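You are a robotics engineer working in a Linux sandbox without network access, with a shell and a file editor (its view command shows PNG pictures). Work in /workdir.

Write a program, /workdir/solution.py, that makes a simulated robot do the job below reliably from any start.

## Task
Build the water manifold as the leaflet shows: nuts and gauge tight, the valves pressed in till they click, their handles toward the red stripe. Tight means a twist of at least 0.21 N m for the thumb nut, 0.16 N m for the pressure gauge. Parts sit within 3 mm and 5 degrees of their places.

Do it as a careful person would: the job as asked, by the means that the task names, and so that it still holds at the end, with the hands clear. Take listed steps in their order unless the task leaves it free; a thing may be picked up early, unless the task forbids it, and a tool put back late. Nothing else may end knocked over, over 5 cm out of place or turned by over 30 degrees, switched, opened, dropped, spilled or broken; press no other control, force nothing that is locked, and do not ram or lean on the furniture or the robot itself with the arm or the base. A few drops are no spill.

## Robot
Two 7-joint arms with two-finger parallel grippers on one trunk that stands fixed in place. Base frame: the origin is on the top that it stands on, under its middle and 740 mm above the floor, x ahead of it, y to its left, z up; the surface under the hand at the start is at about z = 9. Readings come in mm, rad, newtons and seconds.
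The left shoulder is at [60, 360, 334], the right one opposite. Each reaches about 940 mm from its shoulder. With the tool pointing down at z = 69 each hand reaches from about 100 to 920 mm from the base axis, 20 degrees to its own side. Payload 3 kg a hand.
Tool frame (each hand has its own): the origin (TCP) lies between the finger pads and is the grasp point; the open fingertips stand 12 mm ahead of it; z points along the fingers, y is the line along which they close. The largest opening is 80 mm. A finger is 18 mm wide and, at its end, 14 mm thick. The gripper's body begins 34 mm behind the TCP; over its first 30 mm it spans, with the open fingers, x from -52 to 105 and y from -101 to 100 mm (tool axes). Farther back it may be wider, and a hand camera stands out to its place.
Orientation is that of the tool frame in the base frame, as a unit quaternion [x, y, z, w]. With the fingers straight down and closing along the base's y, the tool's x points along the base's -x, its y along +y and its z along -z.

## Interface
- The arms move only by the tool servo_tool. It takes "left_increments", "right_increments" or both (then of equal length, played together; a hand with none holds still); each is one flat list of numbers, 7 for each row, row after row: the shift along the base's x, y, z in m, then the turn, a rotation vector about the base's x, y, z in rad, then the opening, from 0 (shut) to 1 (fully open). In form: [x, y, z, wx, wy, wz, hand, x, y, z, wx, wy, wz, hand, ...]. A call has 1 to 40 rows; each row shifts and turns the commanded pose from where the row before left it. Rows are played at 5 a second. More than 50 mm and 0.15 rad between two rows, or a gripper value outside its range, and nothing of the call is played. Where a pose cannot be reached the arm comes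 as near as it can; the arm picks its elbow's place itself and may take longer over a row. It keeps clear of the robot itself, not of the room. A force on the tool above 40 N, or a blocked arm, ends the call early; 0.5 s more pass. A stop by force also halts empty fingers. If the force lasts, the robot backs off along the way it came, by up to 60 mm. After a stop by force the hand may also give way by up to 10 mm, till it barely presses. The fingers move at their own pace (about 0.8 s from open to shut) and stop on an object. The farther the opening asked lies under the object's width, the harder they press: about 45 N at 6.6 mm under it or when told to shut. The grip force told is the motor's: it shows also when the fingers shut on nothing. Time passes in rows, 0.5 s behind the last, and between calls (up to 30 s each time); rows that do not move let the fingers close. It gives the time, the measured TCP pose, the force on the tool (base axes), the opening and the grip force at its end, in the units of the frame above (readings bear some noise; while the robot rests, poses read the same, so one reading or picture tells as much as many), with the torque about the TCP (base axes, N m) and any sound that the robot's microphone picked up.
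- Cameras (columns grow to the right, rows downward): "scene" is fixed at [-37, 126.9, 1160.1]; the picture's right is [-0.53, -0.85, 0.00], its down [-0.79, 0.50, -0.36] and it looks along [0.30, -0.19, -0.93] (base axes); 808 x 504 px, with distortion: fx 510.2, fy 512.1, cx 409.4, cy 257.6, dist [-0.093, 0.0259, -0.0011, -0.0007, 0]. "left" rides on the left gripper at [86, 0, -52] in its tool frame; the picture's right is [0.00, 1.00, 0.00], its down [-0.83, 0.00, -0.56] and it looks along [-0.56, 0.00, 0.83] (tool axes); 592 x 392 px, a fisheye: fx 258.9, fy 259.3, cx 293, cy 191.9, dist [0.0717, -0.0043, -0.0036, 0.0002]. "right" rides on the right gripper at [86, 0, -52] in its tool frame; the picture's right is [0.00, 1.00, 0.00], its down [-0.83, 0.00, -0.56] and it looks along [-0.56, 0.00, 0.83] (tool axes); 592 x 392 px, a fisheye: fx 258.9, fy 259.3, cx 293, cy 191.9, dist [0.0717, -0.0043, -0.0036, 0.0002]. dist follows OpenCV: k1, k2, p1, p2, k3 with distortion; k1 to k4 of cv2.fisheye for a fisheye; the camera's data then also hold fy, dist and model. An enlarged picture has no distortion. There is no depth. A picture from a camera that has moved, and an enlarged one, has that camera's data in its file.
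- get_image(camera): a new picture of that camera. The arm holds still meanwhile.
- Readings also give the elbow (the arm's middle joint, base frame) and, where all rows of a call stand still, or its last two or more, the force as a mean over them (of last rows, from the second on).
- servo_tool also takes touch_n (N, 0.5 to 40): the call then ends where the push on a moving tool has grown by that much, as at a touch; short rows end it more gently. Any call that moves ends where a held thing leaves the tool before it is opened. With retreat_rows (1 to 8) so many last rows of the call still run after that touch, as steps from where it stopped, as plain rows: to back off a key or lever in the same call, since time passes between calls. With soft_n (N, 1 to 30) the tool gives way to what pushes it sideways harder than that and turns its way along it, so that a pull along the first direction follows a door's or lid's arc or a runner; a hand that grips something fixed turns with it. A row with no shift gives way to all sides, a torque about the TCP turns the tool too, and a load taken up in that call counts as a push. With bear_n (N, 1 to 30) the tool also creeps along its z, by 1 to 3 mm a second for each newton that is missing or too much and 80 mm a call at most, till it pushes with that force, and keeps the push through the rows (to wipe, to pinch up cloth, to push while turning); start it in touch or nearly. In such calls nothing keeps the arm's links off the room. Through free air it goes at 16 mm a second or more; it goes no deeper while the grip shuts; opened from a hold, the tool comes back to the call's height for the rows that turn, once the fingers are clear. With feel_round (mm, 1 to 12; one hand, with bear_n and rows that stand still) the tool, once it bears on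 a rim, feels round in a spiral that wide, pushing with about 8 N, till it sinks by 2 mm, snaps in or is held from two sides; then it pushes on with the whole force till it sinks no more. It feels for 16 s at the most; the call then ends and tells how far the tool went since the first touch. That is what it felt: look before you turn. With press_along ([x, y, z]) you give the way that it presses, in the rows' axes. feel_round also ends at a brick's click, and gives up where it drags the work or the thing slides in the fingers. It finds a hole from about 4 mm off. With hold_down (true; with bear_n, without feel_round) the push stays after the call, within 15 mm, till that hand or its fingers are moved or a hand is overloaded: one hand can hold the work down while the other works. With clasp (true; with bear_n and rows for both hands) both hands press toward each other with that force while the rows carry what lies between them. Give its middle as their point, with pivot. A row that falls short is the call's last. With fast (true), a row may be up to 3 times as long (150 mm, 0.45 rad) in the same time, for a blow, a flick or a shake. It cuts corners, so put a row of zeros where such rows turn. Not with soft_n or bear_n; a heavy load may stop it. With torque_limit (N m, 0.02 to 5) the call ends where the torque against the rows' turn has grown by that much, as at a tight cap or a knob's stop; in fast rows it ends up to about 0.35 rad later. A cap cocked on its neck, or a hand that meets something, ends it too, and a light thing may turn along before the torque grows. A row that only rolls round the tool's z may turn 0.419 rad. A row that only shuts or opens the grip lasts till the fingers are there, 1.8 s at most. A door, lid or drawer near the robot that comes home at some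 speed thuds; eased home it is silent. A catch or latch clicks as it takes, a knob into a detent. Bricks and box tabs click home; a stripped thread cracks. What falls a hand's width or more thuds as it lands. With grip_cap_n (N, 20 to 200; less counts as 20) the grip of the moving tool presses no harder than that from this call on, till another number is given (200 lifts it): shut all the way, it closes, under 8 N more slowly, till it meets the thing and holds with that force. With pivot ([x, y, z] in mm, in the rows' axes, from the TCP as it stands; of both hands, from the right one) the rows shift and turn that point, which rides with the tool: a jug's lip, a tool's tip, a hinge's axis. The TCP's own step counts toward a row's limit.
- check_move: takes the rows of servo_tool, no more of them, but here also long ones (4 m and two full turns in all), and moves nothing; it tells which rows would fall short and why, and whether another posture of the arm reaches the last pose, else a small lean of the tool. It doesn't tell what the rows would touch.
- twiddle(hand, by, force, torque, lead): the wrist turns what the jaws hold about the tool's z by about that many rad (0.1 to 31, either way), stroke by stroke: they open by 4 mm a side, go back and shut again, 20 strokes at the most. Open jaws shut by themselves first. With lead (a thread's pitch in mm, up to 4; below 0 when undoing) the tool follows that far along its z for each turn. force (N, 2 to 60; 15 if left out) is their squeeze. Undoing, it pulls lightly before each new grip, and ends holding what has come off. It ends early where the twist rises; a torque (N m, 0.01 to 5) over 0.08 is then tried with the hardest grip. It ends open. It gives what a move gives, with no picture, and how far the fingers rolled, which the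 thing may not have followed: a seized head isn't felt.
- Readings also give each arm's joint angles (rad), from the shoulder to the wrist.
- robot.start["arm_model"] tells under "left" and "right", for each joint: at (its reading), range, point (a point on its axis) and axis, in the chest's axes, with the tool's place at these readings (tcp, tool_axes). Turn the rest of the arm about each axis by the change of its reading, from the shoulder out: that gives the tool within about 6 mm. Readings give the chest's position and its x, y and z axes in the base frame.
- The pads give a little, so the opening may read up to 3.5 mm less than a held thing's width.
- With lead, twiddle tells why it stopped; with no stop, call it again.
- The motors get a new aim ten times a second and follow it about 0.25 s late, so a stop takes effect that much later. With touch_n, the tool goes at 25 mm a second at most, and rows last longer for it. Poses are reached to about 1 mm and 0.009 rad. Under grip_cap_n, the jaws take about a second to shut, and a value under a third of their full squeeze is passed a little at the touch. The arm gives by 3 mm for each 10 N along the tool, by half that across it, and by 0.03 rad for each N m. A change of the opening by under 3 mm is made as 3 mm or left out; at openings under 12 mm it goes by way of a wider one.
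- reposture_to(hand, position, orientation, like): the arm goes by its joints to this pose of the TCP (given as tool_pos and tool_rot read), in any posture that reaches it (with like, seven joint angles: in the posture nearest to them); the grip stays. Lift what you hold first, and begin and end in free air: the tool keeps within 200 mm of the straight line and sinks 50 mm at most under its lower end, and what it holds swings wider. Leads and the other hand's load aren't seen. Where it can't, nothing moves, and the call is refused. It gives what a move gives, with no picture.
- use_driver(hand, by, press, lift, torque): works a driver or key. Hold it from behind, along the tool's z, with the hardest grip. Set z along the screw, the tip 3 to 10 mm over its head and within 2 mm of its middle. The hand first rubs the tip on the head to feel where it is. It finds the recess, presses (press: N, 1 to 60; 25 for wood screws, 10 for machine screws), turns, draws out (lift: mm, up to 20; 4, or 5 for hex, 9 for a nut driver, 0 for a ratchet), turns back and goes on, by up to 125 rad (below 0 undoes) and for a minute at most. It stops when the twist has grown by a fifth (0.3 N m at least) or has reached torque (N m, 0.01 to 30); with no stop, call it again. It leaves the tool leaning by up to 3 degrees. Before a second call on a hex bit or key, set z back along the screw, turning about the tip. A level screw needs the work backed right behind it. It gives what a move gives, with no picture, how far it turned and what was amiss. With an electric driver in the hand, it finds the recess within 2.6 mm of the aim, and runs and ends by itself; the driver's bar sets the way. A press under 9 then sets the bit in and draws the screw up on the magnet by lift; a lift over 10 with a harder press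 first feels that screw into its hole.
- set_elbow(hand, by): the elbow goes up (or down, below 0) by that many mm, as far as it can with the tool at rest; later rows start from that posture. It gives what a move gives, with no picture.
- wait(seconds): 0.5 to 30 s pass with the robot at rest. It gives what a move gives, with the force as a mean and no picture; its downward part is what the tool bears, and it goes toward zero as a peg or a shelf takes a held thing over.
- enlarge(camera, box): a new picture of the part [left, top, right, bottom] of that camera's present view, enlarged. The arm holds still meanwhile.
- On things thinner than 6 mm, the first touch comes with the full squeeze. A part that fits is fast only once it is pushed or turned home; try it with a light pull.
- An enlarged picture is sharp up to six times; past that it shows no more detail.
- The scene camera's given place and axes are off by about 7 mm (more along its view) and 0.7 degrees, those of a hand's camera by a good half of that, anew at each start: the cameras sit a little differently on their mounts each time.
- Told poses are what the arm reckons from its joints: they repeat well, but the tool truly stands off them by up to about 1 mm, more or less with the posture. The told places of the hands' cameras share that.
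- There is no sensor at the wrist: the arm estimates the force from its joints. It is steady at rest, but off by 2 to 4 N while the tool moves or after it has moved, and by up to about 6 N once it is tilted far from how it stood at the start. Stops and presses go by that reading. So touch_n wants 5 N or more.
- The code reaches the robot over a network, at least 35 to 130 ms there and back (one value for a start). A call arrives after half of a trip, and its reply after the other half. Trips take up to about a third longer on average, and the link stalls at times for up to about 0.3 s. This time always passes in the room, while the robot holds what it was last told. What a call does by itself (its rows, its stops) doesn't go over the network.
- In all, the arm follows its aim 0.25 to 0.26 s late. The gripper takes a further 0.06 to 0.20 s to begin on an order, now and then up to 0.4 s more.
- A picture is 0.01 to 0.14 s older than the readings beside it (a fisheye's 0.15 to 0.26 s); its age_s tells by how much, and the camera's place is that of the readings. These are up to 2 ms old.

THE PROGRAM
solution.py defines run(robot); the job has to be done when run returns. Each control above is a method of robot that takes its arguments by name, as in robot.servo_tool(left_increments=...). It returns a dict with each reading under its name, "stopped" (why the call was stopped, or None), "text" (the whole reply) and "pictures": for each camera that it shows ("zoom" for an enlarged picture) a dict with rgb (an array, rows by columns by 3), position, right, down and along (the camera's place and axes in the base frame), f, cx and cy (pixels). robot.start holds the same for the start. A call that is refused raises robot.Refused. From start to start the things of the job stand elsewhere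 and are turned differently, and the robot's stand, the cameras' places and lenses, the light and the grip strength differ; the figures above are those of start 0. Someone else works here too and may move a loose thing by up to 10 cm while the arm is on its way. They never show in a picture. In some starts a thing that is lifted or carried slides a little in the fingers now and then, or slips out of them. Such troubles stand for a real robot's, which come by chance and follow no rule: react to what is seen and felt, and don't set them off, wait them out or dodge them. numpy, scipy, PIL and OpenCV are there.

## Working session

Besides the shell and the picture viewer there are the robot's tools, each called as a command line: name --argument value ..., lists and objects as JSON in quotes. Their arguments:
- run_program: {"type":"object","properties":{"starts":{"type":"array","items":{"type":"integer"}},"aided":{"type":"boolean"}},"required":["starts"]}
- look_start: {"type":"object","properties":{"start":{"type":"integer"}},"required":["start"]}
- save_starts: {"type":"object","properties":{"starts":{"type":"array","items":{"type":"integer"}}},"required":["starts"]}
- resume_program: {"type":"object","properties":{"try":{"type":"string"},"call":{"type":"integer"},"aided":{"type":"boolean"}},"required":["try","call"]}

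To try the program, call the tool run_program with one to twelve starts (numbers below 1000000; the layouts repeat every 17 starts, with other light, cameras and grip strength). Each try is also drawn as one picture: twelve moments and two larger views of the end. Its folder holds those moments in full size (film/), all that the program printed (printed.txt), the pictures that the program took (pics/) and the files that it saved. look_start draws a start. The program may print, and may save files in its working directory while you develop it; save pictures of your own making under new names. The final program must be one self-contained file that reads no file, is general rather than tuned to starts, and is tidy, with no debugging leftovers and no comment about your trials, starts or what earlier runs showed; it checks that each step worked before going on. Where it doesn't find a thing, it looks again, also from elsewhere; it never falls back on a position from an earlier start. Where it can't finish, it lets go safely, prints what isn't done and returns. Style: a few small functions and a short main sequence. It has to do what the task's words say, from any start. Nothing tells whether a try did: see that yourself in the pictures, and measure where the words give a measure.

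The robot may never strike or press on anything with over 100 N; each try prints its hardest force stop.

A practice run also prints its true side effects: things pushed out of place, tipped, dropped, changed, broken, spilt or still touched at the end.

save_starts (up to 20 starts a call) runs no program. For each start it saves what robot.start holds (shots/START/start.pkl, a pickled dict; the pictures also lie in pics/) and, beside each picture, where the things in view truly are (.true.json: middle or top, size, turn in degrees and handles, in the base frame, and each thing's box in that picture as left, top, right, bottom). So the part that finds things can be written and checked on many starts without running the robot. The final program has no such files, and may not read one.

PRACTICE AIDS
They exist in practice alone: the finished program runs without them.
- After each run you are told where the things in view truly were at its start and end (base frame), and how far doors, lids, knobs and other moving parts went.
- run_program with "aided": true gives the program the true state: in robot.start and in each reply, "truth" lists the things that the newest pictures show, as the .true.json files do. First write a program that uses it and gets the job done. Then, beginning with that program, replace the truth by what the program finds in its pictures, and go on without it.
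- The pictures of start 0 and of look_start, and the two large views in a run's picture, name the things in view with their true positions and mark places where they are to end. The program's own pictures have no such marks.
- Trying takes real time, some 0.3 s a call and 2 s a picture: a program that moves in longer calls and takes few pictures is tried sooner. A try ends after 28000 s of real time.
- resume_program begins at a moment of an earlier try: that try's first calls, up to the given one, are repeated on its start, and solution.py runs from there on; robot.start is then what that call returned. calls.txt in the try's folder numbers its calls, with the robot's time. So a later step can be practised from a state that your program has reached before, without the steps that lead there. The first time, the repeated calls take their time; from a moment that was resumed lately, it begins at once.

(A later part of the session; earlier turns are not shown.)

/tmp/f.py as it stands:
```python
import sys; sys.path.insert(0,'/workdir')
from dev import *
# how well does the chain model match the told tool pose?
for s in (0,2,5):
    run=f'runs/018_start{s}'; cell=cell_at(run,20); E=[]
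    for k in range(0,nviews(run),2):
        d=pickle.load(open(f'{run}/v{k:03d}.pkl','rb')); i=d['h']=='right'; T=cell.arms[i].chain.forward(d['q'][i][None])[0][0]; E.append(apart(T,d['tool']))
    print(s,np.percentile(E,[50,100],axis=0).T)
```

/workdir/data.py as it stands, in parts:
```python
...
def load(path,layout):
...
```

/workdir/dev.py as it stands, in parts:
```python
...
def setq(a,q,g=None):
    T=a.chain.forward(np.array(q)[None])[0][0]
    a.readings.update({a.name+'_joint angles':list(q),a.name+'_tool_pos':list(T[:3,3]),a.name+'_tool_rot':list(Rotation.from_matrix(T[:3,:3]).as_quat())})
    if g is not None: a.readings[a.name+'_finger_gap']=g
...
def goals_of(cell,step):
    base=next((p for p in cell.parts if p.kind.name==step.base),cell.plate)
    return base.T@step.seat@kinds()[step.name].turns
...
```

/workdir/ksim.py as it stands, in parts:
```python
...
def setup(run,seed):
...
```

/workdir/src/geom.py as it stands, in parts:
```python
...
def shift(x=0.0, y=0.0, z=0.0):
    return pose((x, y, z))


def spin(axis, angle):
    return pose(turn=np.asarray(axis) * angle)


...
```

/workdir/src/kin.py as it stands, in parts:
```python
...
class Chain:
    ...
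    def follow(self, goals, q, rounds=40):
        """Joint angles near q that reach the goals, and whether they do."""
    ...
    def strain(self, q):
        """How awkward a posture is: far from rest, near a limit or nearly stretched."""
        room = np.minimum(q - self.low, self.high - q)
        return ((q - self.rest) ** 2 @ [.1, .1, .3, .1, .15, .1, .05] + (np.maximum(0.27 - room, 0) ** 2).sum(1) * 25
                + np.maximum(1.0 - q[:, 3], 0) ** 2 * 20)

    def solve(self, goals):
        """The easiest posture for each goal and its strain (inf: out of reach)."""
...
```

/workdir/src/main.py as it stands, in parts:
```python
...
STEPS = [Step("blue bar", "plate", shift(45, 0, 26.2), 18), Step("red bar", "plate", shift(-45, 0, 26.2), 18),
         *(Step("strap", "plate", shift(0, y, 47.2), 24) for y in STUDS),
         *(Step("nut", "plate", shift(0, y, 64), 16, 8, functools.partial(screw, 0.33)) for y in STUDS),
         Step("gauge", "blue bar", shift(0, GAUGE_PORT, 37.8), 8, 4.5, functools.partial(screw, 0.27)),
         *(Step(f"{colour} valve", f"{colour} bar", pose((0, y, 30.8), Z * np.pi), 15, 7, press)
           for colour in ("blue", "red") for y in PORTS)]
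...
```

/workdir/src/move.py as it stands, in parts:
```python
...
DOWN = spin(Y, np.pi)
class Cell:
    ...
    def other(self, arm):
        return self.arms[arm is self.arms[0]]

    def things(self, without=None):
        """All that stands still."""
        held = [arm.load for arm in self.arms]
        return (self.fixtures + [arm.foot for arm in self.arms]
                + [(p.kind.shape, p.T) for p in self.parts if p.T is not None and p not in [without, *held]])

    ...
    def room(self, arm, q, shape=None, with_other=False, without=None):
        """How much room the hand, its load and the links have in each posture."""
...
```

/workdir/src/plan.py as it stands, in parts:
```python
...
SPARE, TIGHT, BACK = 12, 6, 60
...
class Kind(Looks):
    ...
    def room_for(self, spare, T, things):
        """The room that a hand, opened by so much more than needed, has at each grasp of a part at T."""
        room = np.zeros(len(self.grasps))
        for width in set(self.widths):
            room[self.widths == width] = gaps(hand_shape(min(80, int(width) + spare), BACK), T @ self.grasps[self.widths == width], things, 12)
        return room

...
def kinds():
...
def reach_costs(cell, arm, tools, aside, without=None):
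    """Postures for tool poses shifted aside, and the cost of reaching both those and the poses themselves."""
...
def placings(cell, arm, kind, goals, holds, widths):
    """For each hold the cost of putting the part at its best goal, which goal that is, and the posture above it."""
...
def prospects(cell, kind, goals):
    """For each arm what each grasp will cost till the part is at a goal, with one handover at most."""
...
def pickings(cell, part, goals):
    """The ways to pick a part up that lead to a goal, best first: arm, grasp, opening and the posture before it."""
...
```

```bash
cd /workdir && cat > kfail.py <<'E'
from ksim import *
import collections
def load_fail(f):
    S=pickle.load(open(f,'rb')); cell=setup(S['run'],0)
    for p,(n,T,pl) in zip(cell.parts,S['parts']): p.T,p.placed,p.tries=T,pl,1
    for a,q in zip(cell.arms,S['q']): setq(a,q,40)
    return cell,STEPS[S['step']]
if __name__=='__main__':
  for f in sys.argv[1:]:
    cell,st=load_fail(f'/tmp/fail_{f}.pkl'); kind=kinds()[st.name]; goals=goals_of(cell,st)
    print('==',f,st.name,'goal',goals[0][:3,3],'plate',cell.plate.T[:3,3])
    pr=prospects(cell,kind,goals)
    for a in cell.arms: print(' direct',a.name,np.sort(placings(cell,a,kind,goals,kind.grasps,kind.widths)[0])[:3])
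    for part in cell.parts:
        if part.kind is kind and not part.placed:
            nar=kind.room_for(TIGHT,part.T,cell.things(part)); ks=np.flatnonzero(nar>1); print(' part',part.middle,'up',part.T[2,:3],'free grasps',len(ks),'best room',nar.max())
            for a in cell.arms:
                tools=part.T@kind.grasps[ks]; q,c=reach_costs(cell,a,tools,tools@shift(z=-BACK),part)
                print('  ',a.name,'ik',np.isfinite(a.chain.solve(tools)[1]).sum() if len(ks) else 0,'ok',np.isfinite(c).sum(),np.sort(c)[:3],'later',np.sort(pr[a][ks][np.isfinite(c)])[:2])
            for a,k,o,q in pickings(cell,part,goals)[:3]:
                setq(a,a.q,o); print('  opt',a.name,q,'room',cell.room(a,q[None]),cell.room(a,q[None],with_other=True),'other',cell.other(a).q)
E
python3 kfail.py 0_0_12 1_0_4; grep -n -B6 -A3 "TROUBLE the left" /tmp/ksim_1_0.txt | cut -c1-150 | head -30; grep -A12 "pick nut" /tmp/ksim_0_0.txt | grep "pick\|meet"
```

```text
== 0_0_12 red valve goal [ 294.96 -109.72   57.03] plate [340.02 -89.65   0.02]
 direct left [0.32 0.32 0.33]
 direct right [1.03 1.03 1.03]
 part [ 201.4  -362.42   12.24] up [0. 1. 0.] free grasps 3 best room 8.215777875117361
   left ik 3 ok 0 [inf inf inf] later []
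   right ik 3 ok 1 [2.76  inf  inf] later [inf]
  opt right [ 0.49  0.31 -0.8   2.78 -2.59 -0.47 -0.46] room [31.04] [31.04] other [ 0.87 -0.5   0.    2.4   0.    1.24 -1.5 ]
== 1_0_4 nut goal [339.81 445.14  64.09] plate [339.82 310.19  -0.01]
 direct left [inf inf inf]
 direct right [inf inf inf]
 part [420.73 -68.07  29.58] up [-0. -0.  1.] free grasps 91 best room 9.007966648899668
   left ik 91 ok 89 [0.31 0.31 0.32] later [inf inf]
   right ik 90 ok 89 [0.29 0.29 0.3 ] later [inf inf]
 part [373.66   1.62  29.59] up [ 0. -0.  1.] free grasps 71 best room 8.956093956314056
   left ik 71 ok 71 [0.31 0.32 0.32] later [inf inf]
   right ik 70 ok 70 [0.32 0.32 0.32] later [inf inf]
7-aim [0. 0. 0.] q 1.00
8-left [ 0.  0. -3.]
9-pick red bar left 41 [ 0.  8. 20.] [ 0.  0. -1.] [ 0.  0. -1.]
10-last look [0. 0. 0.] [0. 0. 0.] q 1.00 
11-SHORT
12-hold red bar [0. 0. 0.] [0. 0. 0.] q 1.00 
13:TROUBLE the left arm has no free way
14:TROUBLE the left arm has no free way
15-pick red bar right 41 [ 0.    5.15 30.63] [ 0.    0.26 -0.97] [ 0.   -0.26 -0.97]
16-last look [0. 0. 0.] [0. 0. 0.] q 1.00 
17-hold red bar [-0.  0.  0.] [-0.  0.  0.] q 1.00 
pick nut right 43 [ 0.   0.  15.5] [ 0.  0. -1.] [-0. -0. -1.]
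pick nut left 43 [ 3.46 -2.   19.93] [-0.43  0.25 -0.87] [ 0.3  -0.4  -0.87]
meet 31 [ 0.   0.  10.5] [-0. -0.  1.] [[  -0.04   -0.75   -0.66]
meet 31 [ 0.   0.  15.5] [ 0.  0. -1.] [[  0.08   0.99   0.06]
```

```bash
cd /workdir && cat > /tmp/g.py <<'E'
import sys; sys.path.insert(0,'/workdir')
from kfail import *
R=pickle.load(open('/tmp/R.pkl','rb'))
cell,st=load_fail('/tmp/fail_1_0_4.pkl'); a=cell.arms[0]; lo,hi=a.chain.low-.08,a.chain.high+.08
for r in sorted([r for r in R if r['tag']=='own'],key=lambda r:r['f']['lim'])[:22]:
    if r['f']['lim']<.1: print(r['ok'],r['q'],'lim %.3f j%d own %.0f'%(r['f']['lim'],r['f']['j'],r['f']['own']),np.abs(r['q1']-r['q']).max().round(2) if r['ok'] else '')
rng=np.random.default_rng(0)
for m in (.08,.04):
  a.chain.low,a.chain.high=lo+m,hi-m
  for z in (20,80,125,170):
    row=[]
    for rad in (200,230,250,270,290,310,330):
        goal=shift(60+rad,360,z)@DOWN; G=np.array([goal@spin(Z,t) for t in rng.uniform(0,7,300)])
        q,ok=a.chain.follow(G,rng.uniform(a.chain.low,a.chain.high,(300,7))*[.6,.8,.7,0,1,.5,1]+[0,0,0,2.7,0,0,0],80)
        s=np.where(ok,a.chain.strain(q),np.inf); mine=a.chain.solve(G[:12])[1].min()
        row.append('%d:%d %.1f/%.1f'%(rad,ok.sum(),s.min(),mine))
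        if rad==290 and z==80: best=q[s.argmin()]
    print(m,z,' | '.join(row))
  print(best)
E
python3 /tmp/g.py
```

```text
True [-0.42 -0.39 -0.04  3.02 -0.08  1.22  0.26] lim 0.020 j3 own 22 0.01
True [ 0.24 -0.34  0.1   3.02 -0.04  0.83  0.38] lim 0.020 j3 own 71 0.01
True [ 1.44 -0.11 -0.15  2.82  2.84 -0.51 -2.34] lim 0.020 j4 own 15 0.02
True [-0.78 -0.69  1.14  3.02  0.7   1.5   2.06] lim 0.020 j6 own 20 0.15
True [ 0.55 -0.36  0.08  3.02  0.52  0.76 -0.48] lim 0.020 j3 own 82 0.01
True [-0.53 -0.42 -0.48  3.02 -0.13  0.72 -3.43] lim 0.020 j3 own 132 0.01
True [ 0.87 -0.34 -0.08  3.02 -0.43  0.91 -0.11] lim 0.020 j3 own 76 0.01
True [ 0.29 -0.45 -0.43  3.02 -0.41  0.89 -3.47] lim 0.020 j3 own 94 0.03
True [-0.   -0.69  1.3   3.02  0.92  0.83  1.97] lim 0.020 j3 own 83 0.03
False [ 1.7  -1.19 -1.39  2.92 -1.12  1.35 -3.63] lim 0.021 j6 own 57 
True [ 0.91 -0.22 -0.12  3.01  2.69 -0.49  0.55] lim 0.022 j3 own 10 0.06
True [-0.21 -0.41  0.07  3.01  0.06  1.09  1.08] lim 0.023 j3 own 57 0.02
True [-0.09 -0.36  0.12  3.01  0.01  1.07  1.67] lim 0.025 j3 own 48 0.01
True [-0.64 -0.34 -0.13  3.01 -0.05  0.58 -1.51] lim 0.026 j3 own 118 0.03
True [-0.22 -0.25  0.05  3.01  0.06  0.57  0.61] lim 0.027 j3 own 108 0.02
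True [ 0.13 -0.31 -0.03  3.01 -0.24  0.95 -0.12] lim 0.027 j3 own 60 0.0
True [-1.06 -0.4   0.17  3.01  0.29  0.89  1.82] lim 0.027 j3 own 78 0.02
True [ 1.13 -0.34  0.07  3.01 -0.33  0.91 -1.34] lim 0.027 j3 own 68 0.02
True [ 0.57 -0.31  0.11  3.01  0.12  0.91 -0.02] lim 0.027 j3 own 56 0.03
True [-0.36 -0.41 -0.11  3.01 -0.31  0.83 -1.9 ] lim 0.028 j3 own 95 0.03
True [ 0.98 -0.3   0.02  3.01 -0.52  1.06 -0.78] lim 0.028 j3 own 55 0.04
True [ 0.23 -0.39 -0.02  3.01 -0.42  1.05 -0.86] lim 0.031 j3 own 66 0.01
0.08 20 200:116 1.9/1.9 | 230:103 1.4/1.4 | 250:171 1.3/1.2 | 270:172 0.9/0.9 | 290:180 1.0/1.0 | 310:220 1.0/1.1 | 330:235 0.7/0.8
0.08 80 200:45 2.7/2.7 | 230:46 1.9/1.9 | 250:38 1.8/1.8 | 270:30 2.0/2.0 | 290:97 2.2/2.2 | 310:112 2.1/2.5 | 330:225 1.7/1.7
0.08 125 200:11 4.1/inf | 230:11 4.2/inf | 250:11 4.0/4.3 | 270:10 4.5/4.8 | 290:33 3.4/inf | 310:57 2.2/4.6 | 330:184 1.8/1.8
0.08 170 200:0 inf/inf | 230:0 inf/inf | 250:0 inf/inf | 270:0 inf/inf | 290:41 3.5/inf | 310:50 2.4/3.8 | 330:197 1.6/1.7
[ 0.61  0.33 -0.76  2.56 -2.54 -0.4  -1.07]
0.04 20 200:123 1.6/1.6 | 230:166 1.2/1.2 | 250:164 1.0/1.0 | 270:178 0.9/0.9 | 290:224 0.8/0.9 | 310:215 0.7/0.8 | 330:235 0.4/0.6
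0.04 80 200:61 2.2/2.3 | 230:58 1.6/1.6 | 250:47 1.6/1.6 | 270:89 1.7/1.7 | 290:90 1.9/1.9 | 310:213 1.8/1.9 | 330:210 1.2/1.2
0.04 125 200:28 3.3/inf | 230:18 3.7/3.7 | 250:12 3.4/inf | 270:13 3.7/4.1 | 290:78 2.5/4.1 | 310:95 2.0/3.5 | 330:180 1.3/1.3
0.04 170 200:0 inf/inf | 230:0 inf/inf | 250:0 inf/inf | 270:42 4.0/inf | 290:47 2.3/4.1 | 310:177 1.7/1.9 | 330:209 1.2/1.2
[ 0.6   0.33 -0.75  2.56 -2.55 -0.4  -1.24]
```

```bash
cd /workdir && cat build.sh && wc -l src/*.py *.py
```

```text
#!/bin/bash
# usage: build.sh [extra dev files]
cd /workdir
for f in geom shapes view see kin arm move find plan work main; do [ -f src/$f.py ] && cat src/$f.py; done > solution.py
for f in $([ $# -gt 0 ] && echo devlog.py) "$@"; do cat $f >> solution.py; done
python3 -c "import ast;ast.parse(open('/workdir/solution.py').read())"
    98 src/arm.py
   161 src/find.py
   111 src/geom.py
    70 src/kin.py
   135 src/main.py
   155 src/move.py
   156 src/plan.py
   147 src/see.py
    77 src/shapes.py
   104 src/view.py
   176 src/work.py
    60 ba.py
    17 ba1.py
    46 ba2.py
    12 ba3.py
    48 ba4.py
    18 data.py
   101 dev.py
    65 devlog.py
    12 hdata.py
    21 kfail.py
    75 ksim.py
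    43 lib0.py
    12 mont.py
     1 none.py
    20 p1.py
    27 pdata.py
    12 plot.py
  1460 solution.py
    21 t1.py
    38 t2.py
    32 t3.py
    11 t4.py
    44 t5.py
    21 tl.py
     6 zm.py
  3613 total
```

```bash
cd /workdir && cat src/geom.py src/shapes.py src/kin.py src/arm.py
```

```text
import contextlib
import dataclasses
import functools
import itertools
import math

import cv2
import numpy as np
from scipy import ndimage
from scipy.optimize import least_squares
from scipy.sparse.csgraph import dijkstra
from scipy.spatial import ConvexHull
from scipy.spatial.transform import Rotation

# ---------------------------------------------------------------- poses (4x4, mm)

X, Y, Z = np.eye(3)


def pose(p=(0, 0, 0), turn=(0, 0, 0)):
    """Pose from a position and a rotation vector or matrix."""
    T = np.eye(4)
    turn = np.asarray(turn, float)
    T[:3, :3] = turn if turn.ndim == 2 else cv2.Rodrigues(turn.copy())[0]
    T[:3, 3] = p
    return T


def shift(x=0.0, y=0.0, z=0.0):
    return pose((x, y, z))


def spin(axis, angle):
    return pose(turn=np.asarray(axis) * angle)


def inv(T):
    return pose(-T[:3, 3] @ T[:3, :3], T[:3, :3].T)


def apply(T, points):
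    return np.asarray(points, float) @ T[:3, :3].T + T[:3, 3]


def rotvec(T):
    return Rotation.from_matrix(T[:3, :3]).as_rotvec()


def unit(v):
    return v / np.maximum(np.linalg.norm(v, axis=-1, keepdims=True), 1e-9)


def heading(v):
    return math.atan2(v[1], v[0])


def apart(A, B):
    """Distance (mm) and angle (rad) between two poses."""
    return np.linalg.norm(A[:3, 3] - B[:3, 3]), np.linalg.norm(rotvec(inv(A) @ B))


# ---------------------------------------------------------------- shapes


class Solid:
    """A convex piece of a thing, of one colour."""

    def __init__(self, colour, points):
        self.colour, self.hull = colour, ConvexHull(points)
        self.points = self.hull.points[self.hull.vertices]
        self.planes = np.unique(self.hull.equations.round(4), axis=0)
        self.centre = self.points.mean(0)
        self.radius = np.linalg.norm(self.points - self.centre, axis=1).max()

    def height(self, points):
        """How far the points stand over each face."""
        return points @ self.planes[:, :3].T + self.planes[:, 3]

    def entry(self, eye, rays):
        """How far along each ray the solid begins (inf: missed)."""
        speed = rays @ self.planes[:, :3].T
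        t = -self.height(eye) / np.where(np.abs(speed) < 1e-9, 1e-9, speed)
        near, far = np.where(speed < 0, t, 0).max(1), np.where(speed >= 0, t, np.inf).min(1)
        return np.where(near < far, near, np.inf)

    def outline(self, eye, step):
        """Points on the outline as seen from eye, and the outward directions there."""
        front = self.hull.equations @ [*eye, 1] > 0
        face, corner = np.nonzero(front[:, None] & ~front[self.hull.neighbors])
        a, b = (self.hull.points[self.hull.simplices[face, (corner + k) % 3]] for k in (1, 2))
        out = np.cross(b - a, unit((a + b) / 2 - eye))
        lengths = np.linalg.norm(out, axis=1) + 1e-9
        ends = np.cumsum(lengths)
        s = np.arange(step / 2, lengths.sum(), step)
        i = np.searchsorted(ends, s)
        points = b[i] + (a - b)[i] * ((ends[i] - s) / lengths[i])[:, None]
        return points, unit(out[i]) * np.sign(((points - self.centre) * out[i]).sum(1, keepdims=True))


def box(colour, x, y, z, bevel=0.0):
    corners = np.array(list(itertools.product(x, y, z)), float)
    inward = np.sign(corners.mean(0) - corners) * bevel
    return Solid(colour, np.vstack([corners + inward * (1 - axis) for axis in np.eye(3)]))


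def rod(colour, width, span, at=(0, 0), along=2, bevel=0.0, sides=28):
    angles = np.arange(sides) * 2 * np.pi / sides
    rings = [(width / 2, span[0] + bevel), (width / 2, span[1] - bevel),
             (width / 2 - bevel, span[0]), (width / 2 - bevel, span[1])]
    points = [(at[0] + r * np.cos(a), at[1] + r * np.sin(a), h) for r, h in rings for a in angles]
    return Solid(colour, np.roll(points, along + 1, axis=1))


def gaps(shape, poses, things, far=60.0):
    """The room (mm, at most far) between a shape at each of its poses and the things."""
    poses = np.asarray(poses).reshape(-1, 4, 4)
    room = np.full(len(poses), float(far))
    for solids, T in things:
        M = inv(T) @ poses
        for a in shape:
            centres = M[:, :3, :3] @ a.centre + M[:, :3, 3]
            for b in solids:
                near = b.height(centres).max(-1) - a.radius < room
                if near.any():
                    R, t = M[near, :3, :3], M[near, None, :3, 3]
                    split = np.maximum(b.height(a.points @ R.swapaxes(1, 2) + t).min(1).max(1),
                                       a.height((b.points - t) @ R).min(1).max(1))
                    room[near] = np.minimum(room[near], split)
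    return room


@functools.cache
def hand_shape(gap, back=0):
    """Fingers, body, camera and wrist in the tool frame, with the space they pass as they draw back that far."""
    profile = [(9, 0, 12), (9, 14, 12), (9, 14, -2), (11, 0, -34), (11, 27, -34)]
    shape = [Solid(None, [(sx * x, sy * (gap / 2 + y), z) for x, y, z in profile for sx in (1, -1)]) for sy in (1, -1)]
    shape += [box(None, (-52, 34), (-102, 102), (-105, -34), 5), box(None, (20, 120), (-20, 20), (-105, -34), 3),
              rod(None, 100, (-260, -100), sides=12)]
    return [Solid(None, np.vstack([solid.points, solid.points - back * Z])) for solid in shape]


def bar_shape(colour):
    shape = [box(colour, (-14.6, 14.6), (-160, 159.5), (0.2, 29.7), 0.6),
             rod("brass", 26.2, (159.5, 167.5), (15, 0), 1), rod("brass", 20.6, (167.5, 185.2), (15, 0), 1, 0.7)]
    shape += [box(colour, (-18.5, 18.5), (y - 3, y + 3), (0.2, 30.8), 0.4) for y in (-118.7, 118.7)]
    for y in PORTS:
        shape += [rod(colour, 28, (29.7, 45), (0, y), bevel=0.5), rod("bore", 15.9, (44.9, 45.05), (0, y))]
    if colour == "blue":
        shape += [rod("brass", 24.6, (29.7, 45.3), (0, GAUGE_PORT), bevel=0.5),
                  rod("bore", 12.2, (45.2, 45.35), (0, GAUGE_PORT))]
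    return shape


def valve_shape(colour):
    return [rod("brass", 15.3, (0, 14.7), bevel=1), rod("brass", 24.5, (14.7, 19)),
            box(colour, (-11.7, 11.7), (-11.7, 11.7), (19, 50.5), 1.2), rod(colour, 22, (50.5, 66.8), bevel=1),
            rod("pale", 18, (66.8, 67)), rod(colour, 10, (67, 67.05)), rod("brass", 8.5, (11.7, 18), (0, 35), 0),
            box("pale", (18, 23.8), (-5.3, 5.3), (20, 54.6), 0.8)]


def plate_shape():
    """x runs from the red stripe to the blue one, y toward the inlets."""
    shape = [box("grey", (-103, 103), (-190, 190), (0, 18)),
             box("blue", (70.2, 91.8), (-19.8, 109.8), (18, 18.1)), box("red", (-91.8, -70.2), (-19.8, 109.8), (18, 18.1))]
    for y in STUDS:
        span = (y - 11.8, y + 11.8)
        shape += [box("dark", x, span, (18, top), 0.6) for x, top in
                  [((-69.8, 69.8), 26.2), ((-29.1, 29.1), 43.7), ((61, 69.7), 43.7), ((-69.7, -61), 43.7)]]
        shape.append(rod("pale", 8.2, (43.7, 79.5), (0, y), bevel=1))
    return shape


STUDS, PORTS, GAUGE_PORT = (135.0, -135.0), (91.8, 35.8, -20.2), -83.3
PLATE = plate_shape()
STRAP = [box("pale", (-67.8, 67.8), (-12, 12), (16.8, 16.9)), box("pale", (-61.8, 61.8), (-12, 12), (8.8, 8.9)),
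         box("steel", (-67.8, 67.8), (-12, 12), (8.9, 16.8)), rod("bore", 9.4, (8.75, 16.95)),
         box("steel", (61.8, 67.8), (-12, 12), (0, 8.9)), box("steel", (-67.8, -61.8), (-12, 12), (0, 8.9))]
NUT = [rod("brass", 17, (0, 7)), rod("dark", 31.3, (7, 18.9), bevel=0.3)]
GAUGE = [rod("brass", 11.5, (0, 8)), rod("brass", 19, (8, 19.5)), rod("pale", 49, (19.5, 19.6)),
         rod("steel", 50, (19.6, 41.7)), rod("pale", 49.4, (41.7, 41.8))]
BLOCK = [box("brown", (-108, 108), (-108, 108), (0, 20))]
LEAFLET = [Solid("print", [(x, y, z) for x, z in [(0, 0), (134, 265), (193, 0)] for y in (-210, 210)])]
TABLE = [box("wood", (-2000, 2000), (-2000, 2000), (-100, 0))]
WALLS = [box(None, (480, 900), (-2000, 2000), (0, 1500)), box(None, (-1000, 900), (-1200, -800), (0, 1500)),
         box(None, (140, 900), (-2000, 2000), (730, 1500))]
POLE = [rod(None, 104, (0, 60), sides=12), box(None, (-120, 72), (-36, 36), (60, 122)),
        box(None, (-200, 25), (-45, 45), (122, 1200))]
FOOT = [rod(None, 150, (0, 140), sides=16), box(None, (-155, 0), (-95, 95), (0, 140)), rod(None, 120, (140, 390), sides=16)]


# ---------------------------------------------------------------- kinematics


class Chain:
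    """The joints of one arm."""

    def __init__(self, model, chest):
        self.at, self.axis = np.array(model["at"]), unit(np.array(model["axis"]) @ chest[:3, :3].T)
        self.point = apply(chest, model["point"])
        self.low, self.high = (np.array(model["range"]) + (0.08, -0.08)).T
        self.tool = chest @ pose(model["tcp"], Rotation.from_matrix(np.array(model["tool_axes"]).T).as_matrix())
        self.rest = np.array([0, 0, 0, 2.1, 0, 1.0, (self.low[6] + self.high[6]) / 2])

    def forward(self, q):
        """Tool poses, joint places and joint axes for rows of joint angles."""
        T = np.tile(np.eye(4), (len(q), 1, 1))
        points, axes = [], []
        for axis, point, angle in zip(self.axis, self.point, (q - self.at).T):
            points.append(T[:, :3, :3] @ point + T[:, :3, 3])
            axes.append(T[:, :3, :3] @ axis)
            step = np.tile(np.eye(4), (len(q), 1, 1))
            step[:, :3, :3] = Rotation.from_rotvec(angle[:, None] * axis).as_matrix()
            step[:, :3, 3] = point - step[:, :3, :3] @ point
            T = T @ step
        return T @ self.tool, np.stack(points, 1), np.stack(axes, 1)

    def follow(self, goals, q, rounds=40):
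        """Joint angles near q that reach the goals, and whether they do."""
        q = np.clip(q, self.low, self.high)
        for k in range(rounds + 1):
            T, points, axes = self.forward(q)
            turn = Rotation.from_matrix(goals[:, :3, :3] @ T[:, :3, :3].swapaxes(1, 2)).as_rotvec()
            error = np.hstack([(goals - T)[:, :3, 3] / 400, turn])
            if k == rounds:
                return q, np.abs(error).max(1) < 0.003
            J = np.concatenate([np.cross(axes, T[:, None, :3, 3] - points) / 400, axes], 2).swapaxes(1, 2)
            room = np.clip(np.stack([q - self.low, self.high - q]) + 0.08, 0, 0.6)
            ease = (k < rounds - 8) * np.clip(
                (self.rest - q) * [.02, 0, .15, 0, .05, 0, .02] + 0.03 * (1 / room[0] - 1 / room[1]), -0.3, 0.3)
            wanted = error[..., None] - J @ ease[..., None]
            move = ease + (J.swapaxes(1, 2) @ np.linalg.solve(J @ J.swapaxes(1, 2) + 1e-3 * np.eye(6), wanted))[..., 0]
            q = np.clip(q + move / np.maximum(1, np.abs(move).max(1, keepdims=True) / 0.4), self.low, self.high)

    def strain(self, q):
        """How awkward a posture is: far from rest, near a limit or nearly stretched."""
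        room = np.minimum(q - self.low, self.high - q)
        return ((q - self.rest) ** 2 @ [.1, .1, .3, .1, .15, .1, .05] + (np.maximum(0.27 - room, 0) ** 2).sum(1) * 25
                + np.maximum(1.0 - q[:, 3], 0) ** 2 * 20)

    def solve(self, goals):
        """The easiest posture for each goal and its strain (inf: out of reach)."""
        goals = np.array(goals).reshape(-1, 4, 4)
        starts = [self.rest + [0, 0, 0, 0, 0, 0, roll] for roll in (-2, 0, 2)]
        starts += [[0.4 * side, 0.3, 0, 2.8, 2.1 * side, 0.1, roll] for side in (-1, 1) for roll in (-2.3, 0.7)]
        seeds = np.repeat(np.array(starts)[:, None], len(goals), 1)
        reach = goals[:, :2, 3] - 150 * goals[:, :2, 2] - self.point[0, :2]
        seeds[..., 0] += np.arctan2(reach[:, 1], reach[:, 0]) * self.axis[0, 2]
        q, reached = self.follow(np.tile(goals, (len(starts), 1, 1)), seeds.reshape(-1, 7))
        strain = np.where(reached, self.strain(q), np.inf).reshape(len(starts), -1)
        return q.reshape(len(starts), -1, 7)[strain.argmin(0), np.arange(len(goals))], strain.min(0)

    def links(self, q):
        """Centres of balls that enclose the arm: seven from the shoulder to the wrist, the wrist, the shoulder."""
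        T, points, axes = self.forward(q)
        shoulder, elbow, wrist = points[:, 1], points[:, 3], points[:, 5]
        return np.stack([shoulder + (elbow - shoulder) * k for k in (.3, .65, 1)]
                        + [elbow + (wrist - elbow) * k for k in (.25, .5, .75, 1)]
                        + [T[:, :3, 3] - k * T[:, :3, 2] for k in (205,)] + [shoulder + k * axes[:, 1] for k in (-60, 60)], 1)


# ---------------------------------------------------------------- the arms

LINK_RADIUS, ARMS_APART = 68, 200
BALL = [Solid(None, LINK_RADIUS * 1.12 * unit(np.array(list(itertools.product((-1, 0, 1), repeat=3)))))]


class Trouble(Exception):
    """A step did not work."""


class Arm:
    """One arm with its gripper and its camera."""

    def __init__(self, robot, readings, name):
        self.robot, self.readings, self.name = robot, readings, name
        chest = pose(readings["chest position"], np.array(readings["chest axes"]).T)
        self.chain = Chain(readings["arm_model"][name], chest)
        self.foot = (FOOT, shift(*self.chain.point[0, :2]))
        self.lens = View(readings["pictures"][name])
        self.camera = inv(self.T) @ self.lens.told
        self.mount = np.eye(4)
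        self.opening = self.gap
        self.load, self.hold, self.width = None, None, 0

    def read(self, what):
        return np.array(self.readings[f"{self.name}_{what}"], float)

    @property
    def T(self):
        return pose(self.read("tool_pos"), Rotation.from_quat(self.read("tool_rot")).as_matrix())

    @property
    def q(self):
        return self.read("joint angles")

    @property
    def gap(self):
        return float(self.read("finger_gap"))

    @property
    def berth(self):
        """The room to keep on free moves: more with a long part, which may tip in the fingers."""
        return 25 + (self.load.kind.radius / 5 if self.load else 0)

    def shape(self):
        """The hand and what it holds, in the tool frame."""
        return hand_shape(round(self.gap)) + (self.load.kind.bulk(inv(self.hold)) if self.load else [])

    def body(self, q=None):
        """The whole arm as things, as it stands or in the posture q."""
        q = np.array([self.q if q is None else q])
        return [(self.shape(), self.chain.forward(q)[0][0])] + [(BALL, pose(p)) for p in self.chain.links(q)[0]]

    def call(self, control, **arguments):
        try:
            reply = getattr(self.robot, control)(**arguments)
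        except self.robot.Refused as refusal:
            raise Trouble(f"{control} was refused: {refusal}") from None
        self.readings.update(reply)
        return reply

    def play(self, step, turn, count, **guards):
        row = [*np.divide(step, 1000), *turn, min(self.opening / 80, 1)]
        return self.call("servo_tool", **{f"{self.name}_increments": [float(v) for v in row] * count}, **guards)

    def rest(self, seconds=0.5):
        return self.call("wait", seconds=seconds)

    def grip(self, opening):
        self.opening = opening
        return self.play((0, 0, 0), (0, 0, 0), 3)

    def slide(self, goal, pace=5.0, **guards):
        """Move the tool straight to a pose, pace mm a row; the reply tells of a stop."""
        step, turn = (goal - self.T)[:3, 3], rotvec(goal @ inv(self.T))
        count = int(min(40, max(np.linalg.norm(step) / pace, np.linalg.norm(turn) * 100 / pace) + 1))
        return self.play(step / count, turn / count, count, **guards)

    def swing(self, q):
        """Move by the joints to the posture q."""
        goal = self.chain.forward(q[None])[0][0]
        reply = self.call("reposture_to", hand=self.name, position=goal[:3, 3].tolist(), like=q.tolist(),
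                          orientation=Rotation.from_matrix(goal[:3, :3]).as_quat().tolist())
        if reply["stopped"] or apart(self.T, goal)[0] > 8:
            raise Trouble(f"the {self.name} arm stopped on its way: {reply['stopped']}")

    def picture(self, points=None):
        """A picture from the hand, enlarged on the points if some are given."""
        if points is None:
            return View(self.call("get_image", camera=self.name)["pictures"][self.name], self.mount)
        pixels = self.lens.project(points, self.T @ self.camera @ self.mount)
        size = np.array(self.lens.rgb.shape[1::-1])
        middle = np.clip((pixels.min(0) + pixels.max(0)) / 2, 30, size - 30)
        half = np.clip(np.ptp(pixels, axis=0) / 2 + 12, 45, 170)
        frame = np.concatenate([np.maximum(middle - half, 0), np.minimum(middle + half, size)])
        return View(self.call("enlarge", camera=self.name, box=[int(v) for v in frame])["pictures"]["zoom"], self.mount)
```

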